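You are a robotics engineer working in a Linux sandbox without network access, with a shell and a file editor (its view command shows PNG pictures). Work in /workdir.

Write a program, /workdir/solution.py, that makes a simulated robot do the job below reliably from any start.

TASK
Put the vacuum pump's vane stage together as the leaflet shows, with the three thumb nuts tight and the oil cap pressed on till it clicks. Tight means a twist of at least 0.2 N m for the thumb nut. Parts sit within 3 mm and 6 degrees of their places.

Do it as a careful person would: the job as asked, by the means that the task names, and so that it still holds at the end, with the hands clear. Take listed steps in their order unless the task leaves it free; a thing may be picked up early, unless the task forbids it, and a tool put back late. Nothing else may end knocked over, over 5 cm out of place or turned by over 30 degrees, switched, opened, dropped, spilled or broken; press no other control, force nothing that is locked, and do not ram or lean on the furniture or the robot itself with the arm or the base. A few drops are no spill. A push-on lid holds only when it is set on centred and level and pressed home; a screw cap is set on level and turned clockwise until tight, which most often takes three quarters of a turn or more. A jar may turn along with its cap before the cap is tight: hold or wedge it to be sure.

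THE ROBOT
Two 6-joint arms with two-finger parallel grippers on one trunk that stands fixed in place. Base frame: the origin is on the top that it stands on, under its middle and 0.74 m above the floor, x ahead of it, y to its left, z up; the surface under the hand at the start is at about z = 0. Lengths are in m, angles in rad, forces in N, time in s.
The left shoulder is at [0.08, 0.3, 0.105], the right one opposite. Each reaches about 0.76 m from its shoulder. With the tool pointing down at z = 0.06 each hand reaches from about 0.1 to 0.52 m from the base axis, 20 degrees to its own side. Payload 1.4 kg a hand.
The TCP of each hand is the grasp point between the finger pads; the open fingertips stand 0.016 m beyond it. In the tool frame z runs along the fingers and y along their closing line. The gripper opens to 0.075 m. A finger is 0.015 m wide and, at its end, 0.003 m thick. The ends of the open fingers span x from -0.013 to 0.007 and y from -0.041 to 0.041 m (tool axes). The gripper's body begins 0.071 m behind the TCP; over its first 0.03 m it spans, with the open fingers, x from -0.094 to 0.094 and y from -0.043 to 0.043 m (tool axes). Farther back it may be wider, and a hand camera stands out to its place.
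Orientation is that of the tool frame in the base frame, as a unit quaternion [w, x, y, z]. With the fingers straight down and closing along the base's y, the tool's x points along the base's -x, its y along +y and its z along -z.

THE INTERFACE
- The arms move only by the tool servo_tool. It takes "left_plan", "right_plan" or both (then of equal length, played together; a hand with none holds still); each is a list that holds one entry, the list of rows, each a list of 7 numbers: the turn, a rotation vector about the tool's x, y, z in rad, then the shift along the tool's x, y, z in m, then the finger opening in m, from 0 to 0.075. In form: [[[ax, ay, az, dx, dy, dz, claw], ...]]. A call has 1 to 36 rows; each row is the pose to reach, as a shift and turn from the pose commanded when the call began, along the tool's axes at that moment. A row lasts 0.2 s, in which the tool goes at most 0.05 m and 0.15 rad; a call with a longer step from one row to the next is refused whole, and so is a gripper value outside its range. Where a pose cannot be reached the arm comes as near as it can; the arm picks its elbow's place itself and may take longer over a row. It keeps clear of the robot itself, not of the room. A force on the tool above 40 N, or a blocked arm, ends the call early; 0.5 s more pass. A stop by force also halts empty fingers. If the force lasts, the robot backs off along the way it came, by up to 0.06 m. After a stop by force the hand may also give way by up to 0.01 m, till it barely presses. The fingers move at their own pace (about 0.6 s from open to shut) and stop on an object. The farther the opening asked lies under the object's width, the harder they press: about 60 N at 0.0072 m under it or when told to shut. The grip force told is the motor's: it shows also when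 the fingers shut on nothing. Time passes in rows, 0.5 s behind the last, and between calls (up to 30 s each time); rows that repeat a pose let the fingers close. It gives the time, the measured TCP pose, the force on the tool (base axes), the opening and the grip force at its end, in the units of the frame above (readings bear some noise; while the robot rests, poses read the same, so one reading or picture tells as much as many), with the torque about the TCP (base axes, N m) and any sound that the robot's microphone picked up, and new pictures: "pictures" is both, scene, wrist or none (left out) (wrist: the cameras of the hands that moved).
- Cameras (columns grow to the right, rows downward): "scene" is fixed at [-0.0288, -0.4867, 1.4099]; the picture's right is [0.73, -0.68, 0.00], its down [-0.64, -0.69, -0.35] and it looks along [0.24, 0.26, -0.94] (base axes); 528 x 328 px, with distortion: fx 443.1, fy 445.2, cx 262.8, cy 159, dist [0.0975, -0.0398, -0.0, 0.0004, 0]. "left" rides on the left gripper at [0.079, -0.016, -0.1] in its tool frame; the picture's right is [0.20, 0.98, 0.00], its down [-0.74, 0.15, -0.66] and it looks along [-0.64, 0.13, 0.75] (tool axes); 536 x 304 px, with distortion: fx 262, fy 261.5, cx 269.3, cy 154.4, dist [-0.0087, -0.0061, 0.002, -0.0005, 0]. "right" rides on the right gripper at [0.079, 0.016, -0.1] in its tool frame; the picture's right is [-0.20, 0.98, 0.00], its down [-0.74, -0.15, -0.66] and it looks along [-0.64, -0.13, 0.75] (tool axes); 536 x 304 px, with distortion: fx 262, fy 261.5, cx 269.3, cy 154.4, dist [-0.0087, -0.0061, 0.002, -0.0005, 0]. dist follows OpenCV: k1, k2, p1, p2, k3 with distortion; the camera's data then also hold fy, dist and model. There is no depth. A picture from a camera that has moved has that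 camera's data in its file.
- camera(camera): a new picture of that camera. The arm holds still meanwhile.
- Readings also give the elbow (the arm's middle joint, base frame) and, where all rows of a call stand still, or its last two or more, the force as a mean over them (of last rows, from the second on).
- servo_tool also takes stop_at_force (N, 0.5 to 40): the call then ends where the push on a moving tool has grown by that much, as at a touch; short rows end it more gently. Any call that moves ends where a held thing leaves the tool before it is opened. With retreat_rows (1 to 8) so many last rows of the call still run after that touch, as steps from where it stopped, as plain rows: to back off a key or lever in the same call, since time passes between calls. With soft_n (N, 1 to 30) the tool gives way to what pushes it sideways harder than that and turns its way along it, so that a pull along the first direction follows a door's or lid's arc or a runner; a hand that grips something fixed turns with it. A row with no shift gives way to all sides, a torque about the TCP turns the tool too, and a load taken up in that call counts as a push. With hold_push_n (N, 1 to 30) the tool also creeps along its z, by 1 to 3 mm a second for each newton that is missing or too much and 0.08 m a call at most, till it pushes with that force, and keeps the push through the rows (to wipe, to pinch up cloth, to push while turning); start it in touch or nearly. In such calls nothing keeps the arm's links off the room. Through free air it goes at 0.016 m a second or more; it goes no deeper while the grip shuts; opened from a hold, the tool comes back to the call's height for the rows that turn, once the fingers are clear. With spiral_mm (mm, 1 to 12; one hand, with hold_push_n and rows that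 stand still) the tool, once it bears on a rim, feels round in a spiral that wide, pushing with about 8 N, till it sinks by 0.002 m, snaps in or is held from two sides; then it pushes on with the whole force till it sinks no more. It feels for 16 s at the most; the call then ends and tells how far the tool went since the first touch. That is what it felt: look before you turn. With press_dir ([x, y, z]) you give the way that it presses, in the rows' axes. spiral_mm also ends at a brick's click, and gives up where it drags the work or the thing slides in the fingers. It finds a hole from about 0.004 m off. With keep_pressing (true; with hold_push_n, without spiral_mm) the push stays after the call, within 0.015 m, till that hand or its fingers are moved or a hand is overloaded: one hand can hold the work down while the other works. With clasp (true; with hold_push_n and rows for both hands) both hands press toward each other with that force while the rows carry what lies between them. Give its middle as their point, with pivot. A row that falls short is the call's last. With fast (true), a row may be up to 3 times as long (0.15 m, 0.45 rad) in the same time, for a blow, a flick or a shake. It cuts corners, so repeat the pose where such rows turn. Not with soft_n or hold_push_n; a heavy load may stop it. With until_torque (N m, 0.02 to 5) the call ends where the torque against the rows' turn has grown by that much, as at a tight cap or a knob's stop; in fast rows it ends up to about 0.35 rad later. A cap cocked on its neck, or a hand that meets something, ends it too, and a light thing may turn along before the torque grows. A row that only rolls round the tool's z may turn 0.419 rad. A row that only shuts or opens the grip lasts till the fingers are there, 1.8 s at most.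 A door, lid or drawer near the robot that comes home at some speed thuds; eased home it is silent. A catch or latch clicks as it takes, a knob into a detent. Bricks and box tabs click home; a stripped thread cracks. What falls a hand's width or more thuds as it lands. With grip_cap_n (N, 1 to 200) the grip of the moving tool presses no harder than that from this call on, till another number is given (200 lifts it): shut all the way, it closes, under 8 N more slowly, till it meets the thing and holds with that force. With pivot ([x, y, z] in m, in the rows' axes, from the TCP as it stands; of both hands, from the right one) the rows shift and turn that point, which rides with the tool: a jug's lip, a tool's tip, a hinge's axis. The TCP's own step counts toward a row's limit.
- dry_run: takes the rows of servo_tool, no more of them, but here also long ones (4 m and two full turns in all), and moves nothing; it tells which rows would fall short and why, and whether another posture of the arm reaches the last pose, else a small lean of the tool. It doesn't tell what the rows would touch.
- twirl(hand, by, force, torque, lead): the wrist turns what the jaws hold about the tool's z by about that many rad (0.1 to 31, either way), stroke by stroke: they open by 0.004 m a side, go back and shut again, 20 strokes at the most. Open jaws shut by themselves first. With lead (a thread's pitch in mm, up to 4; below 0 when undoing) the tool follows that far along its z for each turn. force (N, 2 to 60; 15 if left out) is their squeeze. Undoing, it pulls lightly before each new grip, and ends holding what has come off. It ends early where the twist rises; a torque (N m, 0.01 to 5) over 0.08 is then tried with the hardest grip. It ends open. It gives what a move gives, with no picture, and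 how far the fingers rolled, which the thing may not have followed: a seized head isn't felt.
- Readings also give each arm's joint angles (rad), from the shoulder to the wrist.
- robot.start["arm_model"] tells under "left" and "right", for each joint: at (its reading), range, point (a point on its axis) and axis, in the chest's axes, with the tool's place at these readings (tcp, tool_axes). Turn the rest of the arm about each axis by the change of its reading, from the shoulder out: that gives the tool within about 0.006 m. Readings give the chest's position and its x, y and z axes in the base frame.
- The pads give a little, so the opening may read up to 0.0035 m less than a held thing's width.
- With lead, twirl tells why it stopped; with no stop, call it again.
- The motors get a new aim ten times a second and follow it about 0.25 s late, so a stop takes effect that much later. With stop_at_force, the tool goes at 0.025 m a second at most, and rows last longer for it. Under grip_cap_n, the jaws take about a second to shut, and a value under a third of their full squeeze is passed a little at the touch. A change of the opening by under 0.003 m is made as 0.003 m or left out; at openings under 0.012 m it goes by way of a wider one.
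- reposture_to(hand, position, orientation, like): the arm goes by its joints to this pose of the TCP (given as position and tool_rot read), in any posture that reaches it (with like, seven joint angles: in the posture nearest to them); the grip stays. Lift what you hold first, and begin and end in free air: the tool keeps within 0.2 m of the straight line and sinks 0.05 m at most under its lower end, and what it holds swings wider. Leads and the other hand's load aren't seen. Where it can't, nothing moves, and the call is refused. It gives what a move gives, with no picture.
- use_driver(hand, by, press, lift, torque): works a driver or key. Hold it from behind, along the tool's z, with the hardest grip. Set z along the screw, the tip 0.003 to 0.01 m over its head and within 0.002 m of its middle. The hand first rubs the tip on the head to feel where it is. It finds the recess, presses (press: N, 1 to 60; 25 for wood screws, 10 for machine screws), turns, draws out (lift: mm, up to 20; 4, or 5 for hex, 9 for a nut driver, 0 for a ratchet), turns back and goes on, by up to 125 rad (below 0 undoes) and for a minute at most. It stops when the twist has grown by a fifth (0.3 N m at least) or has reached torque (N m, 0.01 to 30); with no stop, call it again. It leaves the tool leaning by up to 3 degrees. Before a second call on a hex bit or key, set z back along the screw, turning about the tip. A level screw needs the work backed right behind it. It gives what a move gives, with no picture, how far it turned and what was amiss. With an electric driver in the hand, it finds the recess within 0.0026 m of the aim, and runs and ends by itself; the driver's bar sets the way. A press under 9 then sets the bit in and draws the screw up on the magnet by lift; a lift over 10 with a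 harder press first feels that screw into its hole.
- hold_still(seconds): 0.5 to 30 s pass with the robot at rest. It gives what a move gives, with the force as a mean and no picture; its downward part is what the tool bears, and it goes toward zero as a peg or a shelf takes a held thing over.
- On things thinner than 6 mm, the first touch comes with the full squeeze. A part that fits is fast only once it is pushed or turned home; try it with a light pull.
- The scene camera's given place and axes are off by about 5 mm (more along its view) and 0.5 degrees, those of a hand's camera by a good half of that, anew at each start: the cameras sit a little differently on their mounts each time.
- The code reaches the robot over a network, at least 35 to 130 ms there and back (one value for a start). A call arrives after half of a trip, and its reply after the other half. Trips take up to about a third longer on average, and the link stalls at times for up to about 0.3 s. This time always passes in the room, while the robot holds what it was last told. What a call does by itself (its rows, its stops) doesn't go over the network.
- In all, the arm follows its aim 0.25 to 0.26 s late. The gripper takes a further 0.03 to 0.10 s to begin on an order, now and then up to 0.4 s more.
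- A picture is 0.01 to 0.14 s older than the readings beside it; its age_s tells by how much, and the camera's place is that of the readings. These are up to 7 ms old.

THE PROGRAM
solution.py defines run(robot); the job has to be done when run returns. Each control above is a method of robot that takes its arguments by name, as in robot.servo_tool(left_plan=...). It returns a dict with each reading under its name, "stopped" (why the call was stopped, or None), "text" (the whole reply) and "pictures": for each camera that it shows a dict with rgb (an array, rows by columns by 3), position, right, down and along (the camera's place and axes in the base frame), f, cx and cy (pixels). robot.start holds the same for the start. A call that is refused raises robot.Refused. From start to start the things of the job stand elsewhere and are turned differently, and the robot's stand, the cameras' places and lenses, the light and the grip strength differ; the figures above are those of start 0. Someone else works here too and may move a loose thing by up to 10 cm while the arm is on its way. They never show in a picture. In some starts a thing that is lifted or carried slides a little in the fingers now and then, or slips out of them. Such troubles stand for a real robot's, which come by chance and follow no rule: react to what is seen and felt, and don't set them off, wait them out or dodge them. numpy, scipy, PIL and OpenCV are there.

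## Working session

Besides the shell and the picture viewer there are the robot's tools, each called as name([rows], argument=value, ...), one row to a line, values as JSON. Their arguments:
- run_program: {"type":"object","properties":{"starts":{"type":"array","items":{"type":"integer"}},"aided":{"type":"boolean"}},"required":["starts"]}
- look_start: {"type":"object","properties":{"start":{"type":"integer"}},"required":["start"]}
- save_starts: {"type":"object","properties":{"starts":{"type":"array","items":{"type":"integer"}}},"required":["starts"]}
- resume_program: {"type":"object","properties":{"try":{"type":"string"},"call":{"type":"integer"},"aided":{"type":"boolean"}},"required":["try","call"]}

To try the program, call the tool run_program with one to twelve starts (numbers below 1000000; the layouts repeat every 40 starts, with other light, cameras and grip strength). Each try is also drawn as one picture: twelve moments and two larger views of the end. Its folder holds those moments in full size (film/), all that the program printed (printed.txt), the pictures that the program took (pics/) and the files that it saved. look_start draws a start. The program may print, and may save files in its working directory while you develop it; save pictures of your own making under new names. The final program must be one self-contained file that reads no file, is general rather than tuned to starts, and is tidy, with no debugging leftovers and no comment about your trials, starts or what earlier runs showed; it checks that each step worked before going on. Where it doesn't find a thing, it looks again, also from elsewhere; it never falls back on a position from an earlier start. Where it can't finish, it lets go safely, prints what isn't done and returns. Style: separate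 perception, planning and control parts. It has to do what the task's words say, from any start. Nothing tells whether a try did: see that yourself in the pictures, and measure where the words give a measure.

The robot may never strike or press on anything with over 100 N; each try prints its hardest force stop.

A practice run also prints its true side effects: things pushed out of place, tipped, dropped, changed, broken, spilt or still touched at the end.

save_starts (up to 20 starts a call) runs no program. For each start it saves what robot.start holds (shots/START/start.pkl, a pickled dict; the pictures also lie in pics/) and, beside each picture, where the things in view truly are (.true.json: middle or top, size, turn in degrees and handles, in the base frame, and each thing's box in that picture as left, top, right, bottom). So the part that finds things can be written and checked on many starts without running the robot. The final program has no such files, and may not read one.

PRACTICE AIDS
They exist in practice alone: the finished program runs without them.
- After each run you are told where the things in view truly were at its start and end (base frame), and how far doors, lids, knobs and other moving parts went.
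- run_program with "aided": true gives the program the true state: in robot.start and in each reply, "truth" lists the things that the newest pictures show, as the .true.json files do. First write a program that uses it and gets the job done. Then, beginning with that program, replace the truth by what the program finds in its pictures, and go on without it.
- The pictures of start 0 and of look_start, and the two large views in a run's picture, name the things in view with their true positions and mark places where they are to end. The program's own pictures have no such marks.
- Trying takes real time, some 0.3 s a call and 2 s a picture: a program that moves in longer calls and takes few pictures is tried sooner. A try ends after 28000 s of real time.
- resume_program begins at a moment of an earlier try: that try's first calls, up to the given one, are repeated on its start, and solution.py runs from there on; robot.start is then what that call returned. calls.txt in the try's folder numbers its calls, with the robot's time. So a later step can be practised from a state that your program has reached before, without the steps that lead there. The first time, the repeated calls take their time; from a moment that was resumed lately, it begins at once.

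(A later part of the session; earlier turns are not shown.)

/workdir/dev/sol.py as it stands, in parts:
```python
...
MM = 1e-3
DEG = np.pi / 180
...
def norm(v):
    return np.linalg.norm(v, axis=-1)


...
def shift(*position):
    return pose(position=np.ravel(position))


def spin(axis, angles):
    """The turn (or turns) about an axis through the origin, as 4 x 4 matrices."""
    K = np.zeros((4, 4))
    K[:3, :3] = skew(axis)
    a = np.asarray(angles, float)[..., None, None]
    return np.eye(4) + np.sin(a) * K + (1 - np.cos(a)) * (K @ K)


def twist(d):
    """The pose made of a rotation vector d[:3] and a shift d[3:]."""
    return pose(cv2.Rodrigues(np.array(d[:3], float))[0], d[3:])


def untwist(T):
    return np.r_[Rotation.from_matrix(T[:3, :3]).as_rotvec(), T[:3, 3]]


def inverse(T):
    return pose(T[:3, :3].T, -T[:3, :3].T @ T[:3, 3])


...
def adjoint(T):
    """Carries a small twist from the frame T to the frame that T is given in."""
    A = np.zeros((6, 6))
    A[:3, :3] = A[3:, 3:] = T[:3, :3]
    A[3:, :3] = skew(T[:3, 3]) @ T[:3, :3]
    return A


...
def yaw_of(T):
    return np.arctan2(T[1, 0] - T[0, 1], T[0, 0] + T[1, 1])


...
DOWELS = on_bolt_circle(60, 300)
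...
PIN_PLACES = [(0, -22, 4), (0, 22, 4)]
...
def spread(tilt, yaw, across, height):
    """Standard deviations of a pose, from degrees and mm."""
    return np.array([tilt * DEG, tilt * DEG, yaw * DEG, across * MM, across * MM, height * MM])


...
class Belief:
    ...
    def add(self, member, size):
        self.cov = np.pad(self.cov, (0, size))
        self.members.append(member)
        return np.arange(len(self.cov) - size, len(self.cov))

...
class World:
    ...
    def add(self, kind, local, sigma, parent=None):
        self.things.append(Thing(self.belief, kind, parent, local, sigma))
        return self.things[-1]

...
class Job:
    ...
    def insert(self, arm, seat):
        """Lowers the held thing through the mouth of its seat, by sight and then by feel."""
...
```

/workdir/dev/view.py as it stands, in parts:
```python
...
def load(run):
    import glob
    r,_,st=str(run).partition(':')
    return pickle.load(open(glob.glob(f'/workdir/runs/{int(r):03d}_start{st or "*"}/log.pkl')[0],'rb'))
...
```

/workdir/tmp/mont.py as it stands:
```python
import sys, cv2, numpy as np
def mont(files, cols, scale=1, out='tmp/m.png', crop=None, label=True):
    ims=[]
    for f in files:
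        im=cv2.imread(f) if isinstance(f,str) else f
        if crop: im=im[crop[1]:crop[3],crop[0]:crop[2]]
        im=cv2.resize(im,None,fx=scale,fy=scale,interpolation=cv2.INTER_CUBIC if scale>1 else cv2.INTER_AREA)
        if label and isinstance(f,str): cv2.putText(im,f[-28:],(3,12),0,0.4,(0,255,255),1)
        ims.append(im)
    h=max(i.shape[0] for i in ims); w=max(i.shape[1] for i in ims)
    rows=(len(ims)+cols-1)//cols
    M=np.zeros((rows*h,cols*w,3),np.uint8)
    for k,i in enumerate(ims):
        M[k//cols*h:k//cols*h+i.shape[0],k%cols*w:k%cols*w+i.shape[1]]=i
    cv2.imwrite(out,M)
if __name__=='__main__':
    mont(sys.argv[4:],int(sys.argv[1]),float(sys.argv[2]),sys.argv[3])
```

```bash
cd /workdir && COLS=220 dev/tr 23 0 9999 | grep -v -e CHECK | cut -c1-170
```

```text
[273] END 1 [-0.   -0.16 -1.24] [-0.08, 0.08, 0.18] 60.8 0.0246 
[274] END 2 [-0.11 -0.13 -0.93] [0.01, 0.04, 0.16] 60.2 0.0245 [5.0]
[275] END 3 [-0.09 -0.35 -0.82] [0.05, -0.01, 0.18] 60.4 0.0243 
[276] END 4 [-0.12 -0.49 -1.54] [0.04, 0.06, 0.25] 59.8 0.0242 [1.0]
[277] END 5 [-0.23 -0.34 -1.73] [-0.14, 0.38, 0.29] 60.0 0.0242 
[278] END 6 [-0.46 -0.49 -2.37] [0.02, 0.02, 0.36] 59.5 0.0242 [-7.0]
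[279] END 7 [-0.31 -0.52 -2.33] [-0.03, 0.03, 0.45] 60.7 0.0242 
[280] END 8 [-0.54 -0.52 -2.67] [0.02, 0.01, 0.46] 60.2 0.0242 [-15.0]
[281] END 9 [-0.46 -0.57 -2.7 ] [0.03, -0.01, 0.48] 59.6 0.0243 
[282] END 10 [-0.57 -0.28 -2.78] [0.04, 0.02, 0.49] 59.8 0.0243 [-23.0]
[283] END 11 [-0.33 -0.57 -3.02] [-0.01, 0.28, 0.63] 60.3 0.0243 
[284] END 12 [-0.27 -0.84 -3.37] [0.06, 0.23, 0.49] 59.9 0.0245 [-31.0]
[285] END 13 [-0.34 -0.65 -2.93] [0.06, 0.19, 0.49] 59.5 0.0246 
[286] END 14 [-0.42 -0.49 -2.98] [0.01, 0.15, 0.5] 60.0 0.0248 [-36.0]
[287] END 15 [-0.33 -0.47 -2.13] [0.02, 0.18, 0.36] 59.6 0.0248 
[288] END 16 [-0.16 -0.44 -1.23] [0.03, 0.14, 0.22] 59.7 0.0246 [-37.0]
[289] END 17 [-0.12 -0.28 -0.88] [0.08, 0.17, 0.22] 60.1 0.0243 
[290] END 18 [-0.51 -0.31 -2.19] [0.07, 0.09, 0.44] 59.9 0.0242 [-38.0]
[291] END 19 [-0.61 -0.28 -3.11] [0.18, 0.11, 0.59] 59.9 0.0243 
[292] END 20 [-0.85 -0.34 -3.93] [0.15, 0.09, 0.65] 59.6 0.0243 [-42.0]
[293] END 21 [-0.75 -0.33 -3.24] [0.15, 0.05, 0.56] 59.3 0.0246 
[294] END 22 [-0.41  0.09 -2.4 ] [0.25, 0.08, 0.47] 60.3 0.0248 [-45.0]
[295] END 23 [-0.26  0.08 -1.66] [0.17, 0.03, 0.33] 60.4 0.0248 
[296] END 24 [-0.08 -0.23 -0.73] [0.22, 0.04, 0.17] 60.2 0.0245 [-45.0]
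[297] END 25 [-0.04 -0.24 -1.13] [0.24, 0.02, 0.24] 59.5 0.0243 
[298] END 26 [-0.87 -0.56 -2.58] [0.19, 0.08, 0.52] 60.4 0.0242 [-46.0]
[299] END 27 [-0.67 -0.2  -3.4 ] [0.3, 0.04, 0.7] 59.6 0.0243 
[300] END 28 [-0.42 -0.08 -2.76] [0.38, -0.01, 0.58] 59.7 0.0246 [-49.0]
[301] END 29 [-0.43  0.17 -2.38] [0.33, -0.01, 0.44] 60.3 0.025 
[302] END 30 [-0.12  0.44 -1.73] [0.31, -0.04, 0.33] 59.8 0.025 [-51.0]
[303] END 31 [-0.08 -0.02 -0.45] [0.23, -0.07, 0.13] 60.2 0.0245 
[304] END 32 [-0.09 -0.2  -0.83] [0.23, -0.05, 0.21] 59.7 0.0243 [-51.0]
[305] END 33 [-0.2  -0.16 -2.29] [0.23, -0.09, 0.54] 60.2 0.0243 
[306] END 34 [-0.68 -0.41 -3.1 ] [0.36, -0.21, 0.66] 59.8 0.0243 [-53.0]
[307] END 35 [-0.37 -0.38 -2.75] [0.25, -0.11, 0.59] 60.1 0.0246 
```

```bash
cd /workdir && grep -h -o "stopped in row.*" runs/0*/trace.txt | sed -E 's/[0-9.-]+/N/g' | cut -c1-150 | sort | uniq -c | sort -rn | head; grep -h -o "{'[^:]*':" runs/0*/trace.txt | sort | uniq -c; for s in 0 5 19; do grep -h -e "\] left " -e pressed runs/020_start$s/trace.txt | tr '\n' ';' | sed 's/  */ /g'; echo; done
```

```text
      8 stopped in row N (left hand): it sank and bears again, or is held from two sides; the commanded pose is now the measured one {'the left tool went sinc
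      2 stopped in row N (left hand): it sank and bears again, or is held from two sides; the commanded pose is now the measured one
      1 stopped in row N (right hand): the held thing left the tool; the commanded pose is now the measured one {'stopped in row N (right hand)': 'the held th
      5 {'fingers rolled':
      3 {'right hand out of reach, approached as far as the arm can':
      1 {'stopped in row 4 (right hand)':
     25 {'taken':
     19 {'the left tool went since the first touch':
      3 {'the right tool went since the first touch':
[36] pressed [-0.5 0.2 -0. ] [-0.2 -0.2 -3.3];[38] left True [-0.9 0.1 0. ] [ 0.3 0.7 -2.1];[52] pressed [-1.6 -0.1 0. ] [ 0.1 -0.9 -3. ];[54] left True [-1. -0.4 0. ] [ 0.1 0.4 -2.2];[69] left True [ 0.1 0.1 -0. ] [-0.2 0.1 -0.1];[95] left True [0.3 0.2 0.1] [-0.8 0.3 0.5];[112] left None [0. 0. 0.] [0. 0. 3.2];[130] left None [0. 0. 0.] [0. 0. 3.2];[145] left True [-0.2 0.5 -0.1] [0.2 0.1 4.4];[159] left True [-0.4 -0.1 0.2] [-0.5 0.1 1.5];[175] left True [-0.4 -0.3 0.1] [-0.1 0.5 -0.1];
[32] pressed [-1.5 0.3 -0. ] [-0.2 -0.3 -2.9];[34] left True [-1. 0.1 0. ] [-0.2 0.6 -1.5];[51] pressed [-2.2 -0. -0. ] [ 0. -0.7 -3.4];[53] left True [-1.2 0. 0. ] [-0.3 0.7 -2. ];[69] left True [ 0.2 0. -0.1] [-0.5 0.2 -0.6];[84] left True [ 0.3 -0.6 -0. ] [ 0.2 0.2 -0.3];[104] left None [0. 0. 0.] [ 0. -0. 3.2];[119] left True [0.5 1. 0.2] [ 0.3 -0.3 0.9];[135] left True [0.2 0.4 0.1] [ 0.2 -0.1 5.6];[150] left True [-1. 0.7 -0.1] [0.6 0.1 1.4];[162] left True [-0. -0.1 0.1] [-1. -0.4 -0.1];
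[35] pressed [ 0. 0.6 -0. ] [-0.3 -0.2 -3.3];[37] left True [-0.2 1.2 0. ] [ 0.7 0.3 -1.3];[54] pressed [-0.6 -0.5 0. ] [-0.6 -0.8 -4.1];[56] left True [-1. 0.2 0. ] [ 0.5 0.5 -1.5];[72] left True [-0.1 0.3 0. ] [-0.1 0. -0.2];[93] left True [-0.1 0.5 0.1] [-0.7 -0.3 1.1];[112] left True [0.4 0.8 0.1] [ 0.2 -0.2 2.2];[133] left None [0. 0. 0.] [ 0. -0. 3.3];[150] left True [-0.4 0.8 -0. ] [0.1 0.2 1.1];[164] left None [0. 0. 0.] [0. 0. 3.3];[181] left True [-0.2 0.1 -0.3] [-0. 0.4 -0.1];
```

```bash
cd /workdir && python dev/view.py 20:0 36 38 54 145 -s 4.5 -z 30 -c 2 -W 640 -H 420 && grep -h "dowel" -A12 shots/0/pics/000_scene.true.json | head -0; python - <<'E'
import json
for t in json.load(open('/workdir/shots/0/pics/000_scene.true.json'))['things']: print({k:v for k,v in t.items() if k!='box'})
E
COLS=150 dev/tr 20:0 33 38 v
```

```text
{'name': 'dowel pin', 'centre': [0.38, 0.232, 0.021], 'size': [0.008, 0.008, 0.034], 'yaw': -90.0, 'tilt': 0, 'foot_top_z': [0.004, 0.038]}
{'name': 'dowel pin', 'centre': [0.38, 0.188, 0.021], 'size': [0.008, 0.008, 0.034], 'yaw': -90.0, 'tilt': 0, 'foot_top_z': [0.004, 0.038]}
{'name': 'slotted rotor', 'centre': [0.307, 0.085, 0.014], 'size': [0.052, 0.052, 0.028], 'yaw': -87.0, 'tilt': 0, 'foot_top_z': [0.0, 0.028]}
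{'name': 'stator ring', 'centre': [0.161, -0.043, 0.014], 'size': [0.102, 0.095, 0.028], 'yaw': 159.0, 'tilt': 0, 'foot_top_z': [0.0, 0.028]}
{'name': 'end cover', 'centre': [0.434, -0.377, 0.016], 'size': [0.103, 0.096, 0.031], 'yaw': -132.0, 'tilt': 0, 'foot_top_z': [0.0, 0.031]}
{'name': 'thumb nut', 'centre': [0.445, -0.273, 0.011], 'size': [0.026, 0.026, 0.022], 'yaw': 52.0, 'tilt': 0, 'foot_top_z': [0.0, 0.022]}
{'name': 'thumb nut', 'centre': [0.501, -0.162, 0.011], 'size': [0.026, 0.026, 0.022], 'yaw': -115.0, 'tilt': 0, 'foot_top_z': [0.0, 0.022]}
{'name': 'thumb nut', 'centre': [0.164, -0.349, 0.011], 'size': [0.026, 0.026, 0.022], 'yaw': 84.0, 'tilt': 0, 'foot_top_z': [0.0, 0.022]}
{'name': 'oil cap', 'centre': [0.344, 0.317, 0.008], 'size': [0.022, 0.022, 0.016], 'yaw': 164.0, 'tilt': 0, 'foot_top_z': [0.0, 0.016]}
{'name': 'leaflet', 'centre': [0.643, -0.269, 0.133], 'size': [0.42, 0.193, 0.265], 'yaw': -90.0, 'tilt': 0, 'foot_top_z': [0.0, 0.265]}
{'name': 'oil can', 'centre': [0.66, 0.4, 0.093], 'size': [0.186, 0.078, 0.186], 'yaw': -75.0, 'tilt': 0, 'foot_top_z': [0.0, 0.186], 'handles': [[0.684, 0.312, 0.06]]}
[33]   servo_tool left rows 2 t 94.2 gap 0.0066 F [-1.0, -0.4, 0.4] M [0.04, 0.0, -0.01] stopped in row 2 (left hand): it sank and bears again, or is 
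[33]      see pump base sup 0.78 len 1454 chi  14.2 [ 0.  -0.  -0.1 -1.6 -1.  -0.2]
[33]      see vane rack sup 0.84 len  228 chi   0.1 [-0.  -0.1 -0.   0.  -0.3  0.2]
[33] spiral [-1.   0.4  0. ] [-0.4 -0.5  1.7]
[34]   reposture_to left rows 0 t 95.1 gap 0.0066 F [-0.6, 0.9, -2.1] M [-0.02, -0.02, -0.01]  
[35]   servo_tool left rows 9 t 97.5 gap 0.0066 F [0.4, -0.7, 22.6] M [0.03, 0.02, -0.02]  
[36]   servo_tool left rows 3 t 98.6 gap 0.0066 F [0.6, 0.1, 0.0] M [0.03, -0.01, -0.01]  
[36]      see pump base sup 0.77 len 1521 chi   0.5 [ 0.  -0.1  0.  -0.1 -0.  -0. ]
[36]      see vane rack sup 0.88 len  212 chi   1.1 [-0.1 -0.1 -0.1  0.1 -0.2  0.2]
[36] pressed [-0.5  0.2 -0. ] [-0.2 -0.2 -3.3]
[37]   servo_tool left rows 3 t 100.0 gap 0.0136 F [0.0, 0.1, -1.2] M [0.01, 0.0, 0.02]  
[38]   servo_tool left rows 7 t 101.9 gap 0.0136 F [1.0, -0.6, 0.4] M [-0.02, 0.0, -0.04]  
[38]      see pump base sup 0.75 len 1262 chi   1.2 [-0.   0.1 -0.  -0.1 -0.5 -0. ]
[38]      see vane rack sup 0.86 len  234 chi   0.8 [-0.1 -0.1  0.  -0.2 -0.1  0.2]
[38]      see dowel pin sup 0.70 len  110 chi   7.2 [-0.7 -0.1  0.   0.3  0.7 -2.4]
[38] left True [-0.9  0.1  0. ] [ 0.3  0.7 -2.1]
[38] [('l pin', [323, -59, 57], -31.0, 1)]
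[38] CHECKPOINT
[38] grip dowel pin left yaw -105 pitch 30 0.008
```

View /workdir/tmp/a.png

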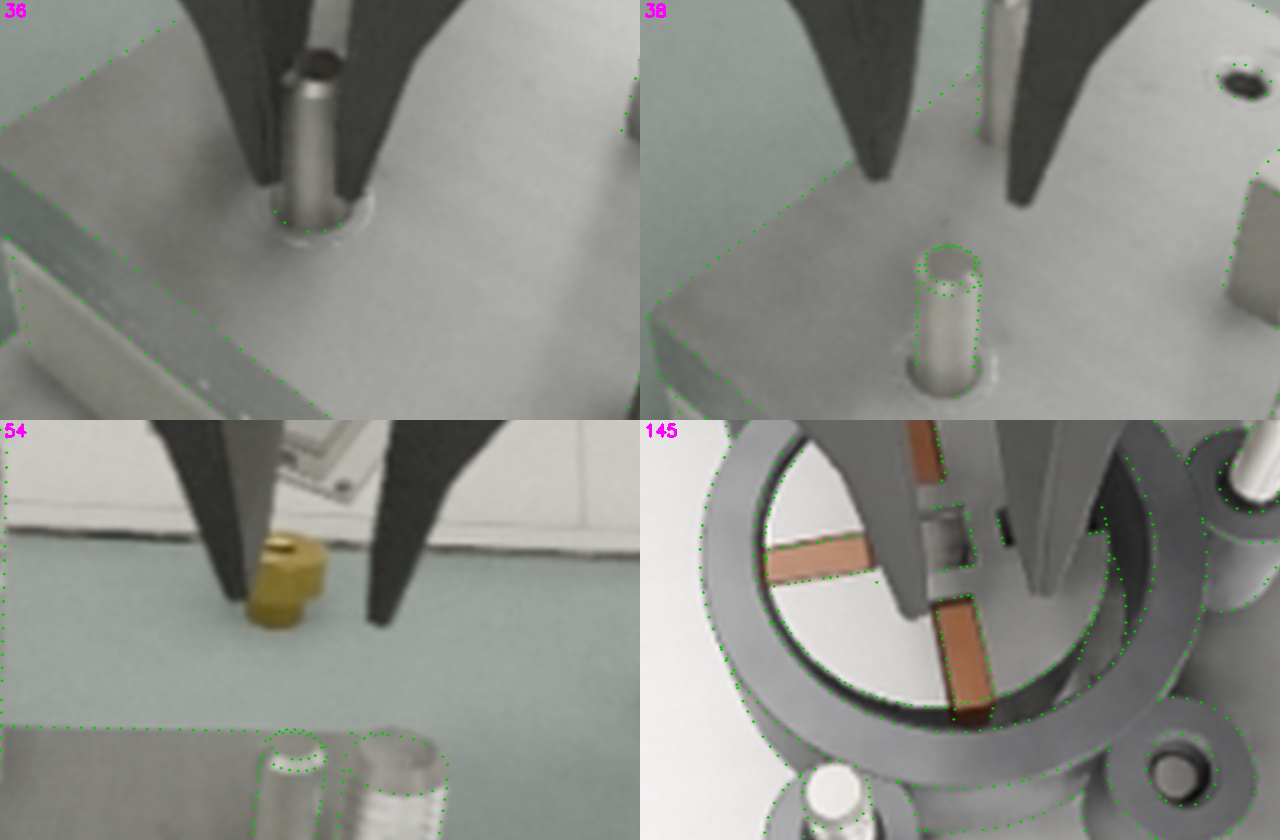

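```bash
cd /workdir && cat > tmp/pin2.py <<'E'
import sys; sys.path.insert(0,'/workdir/dev')
from view import *
np.set_printoptions(precision=2,suppress=True,linewidth=200)
for run in ('20:0','20:5','20:19'):
    LOG,EV=load(run); S=[e for e in EV if e['ev']=='sight' and e['support']>.6]
    for par,places in (('pump base',[shift(x*MM,y*MM,-.012) for x,y in DOWELS]),('pin rack',[shift(np.array(p)*MM) for p in PIN_PLACES])):
      for L in places:
        H=np.zeros((6,6)); b=np.zeros(6); n=0
        for e in S:
            if e['name']!='dowel pin' or e['held']: continue
            P=[p for p in S if p['n']==e['n'] and p['name']==par]
            if not P: continue
            rel=inverse(P[0]['fit']@L)@e['fit']
            if norm(rel[:3,3])>.008: continue
            R=spin(Z,-yaw_of(rel)); rel=rel@R; A=adjoint(R); I=A.T@e['info']@A
            I=np.linalg.solve(np.eye(6)+I@np.diag(spread(.2,.2,.3,.3)**2),I)
            H+=I; b+=I@untwist(rel); n+=1
        if n:
            d=np.linalg.solve(H+np.diag(spread(2,.1,3,5)**-2),b); print(run,par,n,d[:2]/DEG,d[3:]/MM,'top',(twist(d)@[0,0,.034,1])[:3]/MM)
E
python tmp/pin2.py
```

```text
20:0 pump base 10 [-1.13 -0.94] [0.24 0.05 0.22] top [-0.32  0.72 34.21]
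20:0 pump base 4 [0.72 0.48] [-0.38  0.06 -0.11] top [-0.09 -0.36 33.89]
20:0 pin rack 3 [ 0.56 -0.1 ] [-0.25 -0.71  0.03] top [-0.31 -1.04 34.03]
20:0 pin rack 6 [ 0.65 -0.17] [-0.11 -0.3   0.59] top [-0.22 -0.69 34.58]
20:5 pump base 19 [-0.09  0.3 ] [-0.73 -0.36  0.16] top [-0.55 -0.3  34.16]
20:5 pump base 7 [-0.8  -0.75] [-0.39  0.13  0.17] top [-0.84  0.6  34.16]
20:5 pin rack 4 [0.46 0.08] [ 0.09 -0.16  0.32] top [ 0.14 -0.44 34.32]
20:5 pin rack 2 [0.37 0.08] [ 0.1  -0.34  0.52] top [ 0.14 -0.56 34.52]
20:19 pump base 19 [-0.33  0.46] [-0.2   0.27  0.41] top [ 0.08  0.46 34.41]
20:19 pump base 7 [-0.15 -0.72] [-0.29  0.3   0.89] top [-0.72  0.38 34.89]
20:19 pin rack 11 [ 0.67 -0.73] [-0.21 -0.12  0.51] top [-0.64 -0.52 34.51]
20:19 pin rack 5 [ 0.49 -0.75] [-0.52 -0.41  0.15] top [-0.97 -0.71 34.15]
```

```bash
cd /workdir && for s in 0 5 19; do grep -h -B6 -e "\] left " runs/020_start$s/trace.txt | grep -e "see vane  " -e "see stator" | awk '{print}' | sed 's/  */ /g' | grep vane; done; python - <<'E'
import sys; sys.path.insert(0,'/workdir/dev')
from view import *
for run in ('20:0','20:5','20:19'):
    LOG,EV=load(run); last={}
    for n,(name,k,r) in enumerate(LOG):
        if isinstance(r,dict):
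            for t in r.get('truth',[]) or []:
                if 'vane' in t['name'] or 'rotor' in t['name']: 
                    c=np.array(t['centre'])
                    if .06<c[2]<.07: last[(t['name'],round(c[0]/.012),round(c[1]/.012))]=(t['name'],t['centre'],t['yaw'],t['tilt'])
    print(run,list(last.values()))
E
```

```text
[130] see vane sup 0.83 len 70 chi 0.8 [ 0.3 0. 0. -0. 0.2 0.2]
[145] see vane sup 0.80 len 68 chi 0.4 [-0.3 0.7 -0.2 0.3 0.1 1.8]
[145] see vane sup 0.67 len 60 chi 0.4 [-0.2 0. -0.1 0.1 -0.1 0.2]
[159] see vane sup 0.92 len 74 chi 2.6 [-0.4 -0. -0. 0. -0.4 0.1]
[159] see vane sup 0.70 len 68 chi 1.0 [-0.6 0.1 0.3 -0.6 0.1 -1.7]
[119] see vane sup 0.85 len 58 chi 1.6 [ 0.6 1.6 0.3 0.5 -0.4 -1.6]
[135] see vane sup 0.90 len 70 chi 2.3 [-0. 0.2 -0.2 0.3 -0. 0.3]
[135] see vane sup 0.76 len 56 chi 0.4 [ 0.3 0.6 0.2 0.4 -0.1 3.7]
[150] see vane sup 0.84 len 66 chi 0.7 [ 0. -0.3 -0.1 0.2 0. 0.2]
[150] see vane sup 0.83 len 62 chi 2.2 [-1.8 0.7 -0.2 0.7 0.2 -1.6]
[112] see vane sup 0.67 len 60 chi 1.0 [ 0.5 1.3 0.2 0.4 -0.3 -0.7]
[150] see vane sup 0.81 len 54 chi 0.8 [-0.4 1.4 -0.1 0.1 0.3 -1.9]
[164] see vane sup 0.73 len 100 chi 0.6 [-0.1 0. -0.1 0.1 -0. 0.5]
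20:0 [('slotted rotor', [0.297, -0.1, 0.066], 0.0, 0), ('vane', [0.296, -0.083, 0.066], 91.0, 0), ('vane', [0.278, -0.1, 0.066], 0.0, 0), ('vane', [0.297, -0.119, 0.066], 90.0, 0), ('vane', [0.316, -0.1, 0.066], 0.0, 0)]
20:5 [('slotted rotor', [0.297, 0.0, 0.066], 90.0, 0), ('vane', [0.315, 0.0, 0.066], 0.0, 0), ('vane', [0.297, 0.019, 0.066], 90.0, 0), ('vane', [0.278, 0.0, 0.066], -178.0, 0), ('vane', [0.297, -0.018, 0.066], -90.0, 0)]
20:19 [('slotted rotor', [0.297, 0.1, 0.066], 0.0, 0), ('vane', [0.298, 0.082, 0.066], 90.0, 0), ('vane', [0.316, 0.1, 0.066], 1.0, 0), ('vane', [0.297, 0.118, 0.066], -90.0, 0), ('vane', [0.28, 0.099, 0.066], 180.0, 0)]
```

```bash
cd /workdir && python - <<'E'
import sys; sys.path.insert(0,'/workdir/dev')
from view import *
LOG,EV=load('20:0'); seen=set()
for n,(name,k,r) in enumerate(LOG):
    if isinstance(r,dict):
        for t in r.get('truth',[]) or []:
            if t['name']=='vane' and (str(t['size']),str(t['foot_top_z'])) not in seen and (t['foot_top_z'][0]<.0045 or abs(t['foot_top_z'][0]-.052)<.002): seen.add((str(t['size']),str(t['foot_top_z']))); print(n,t)
E
```

```text
8 {'name': 'vane', 'centre': [0.23, -0.283, 0.018], 'size': [0.016, 0.006, 0.027], 'yaw': 0.0, 'tilt': 0, 'foot_top_z': [0.004, 0.031]}
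111 {'name': 'vane', 'centre': [0.296, -0.083, 0.066], 'size': [0.016, 0.006, 0.027], 'yaw': 91.0, 'tilt': 0, 'foot_top_z': [0.052, 0.079]}
```

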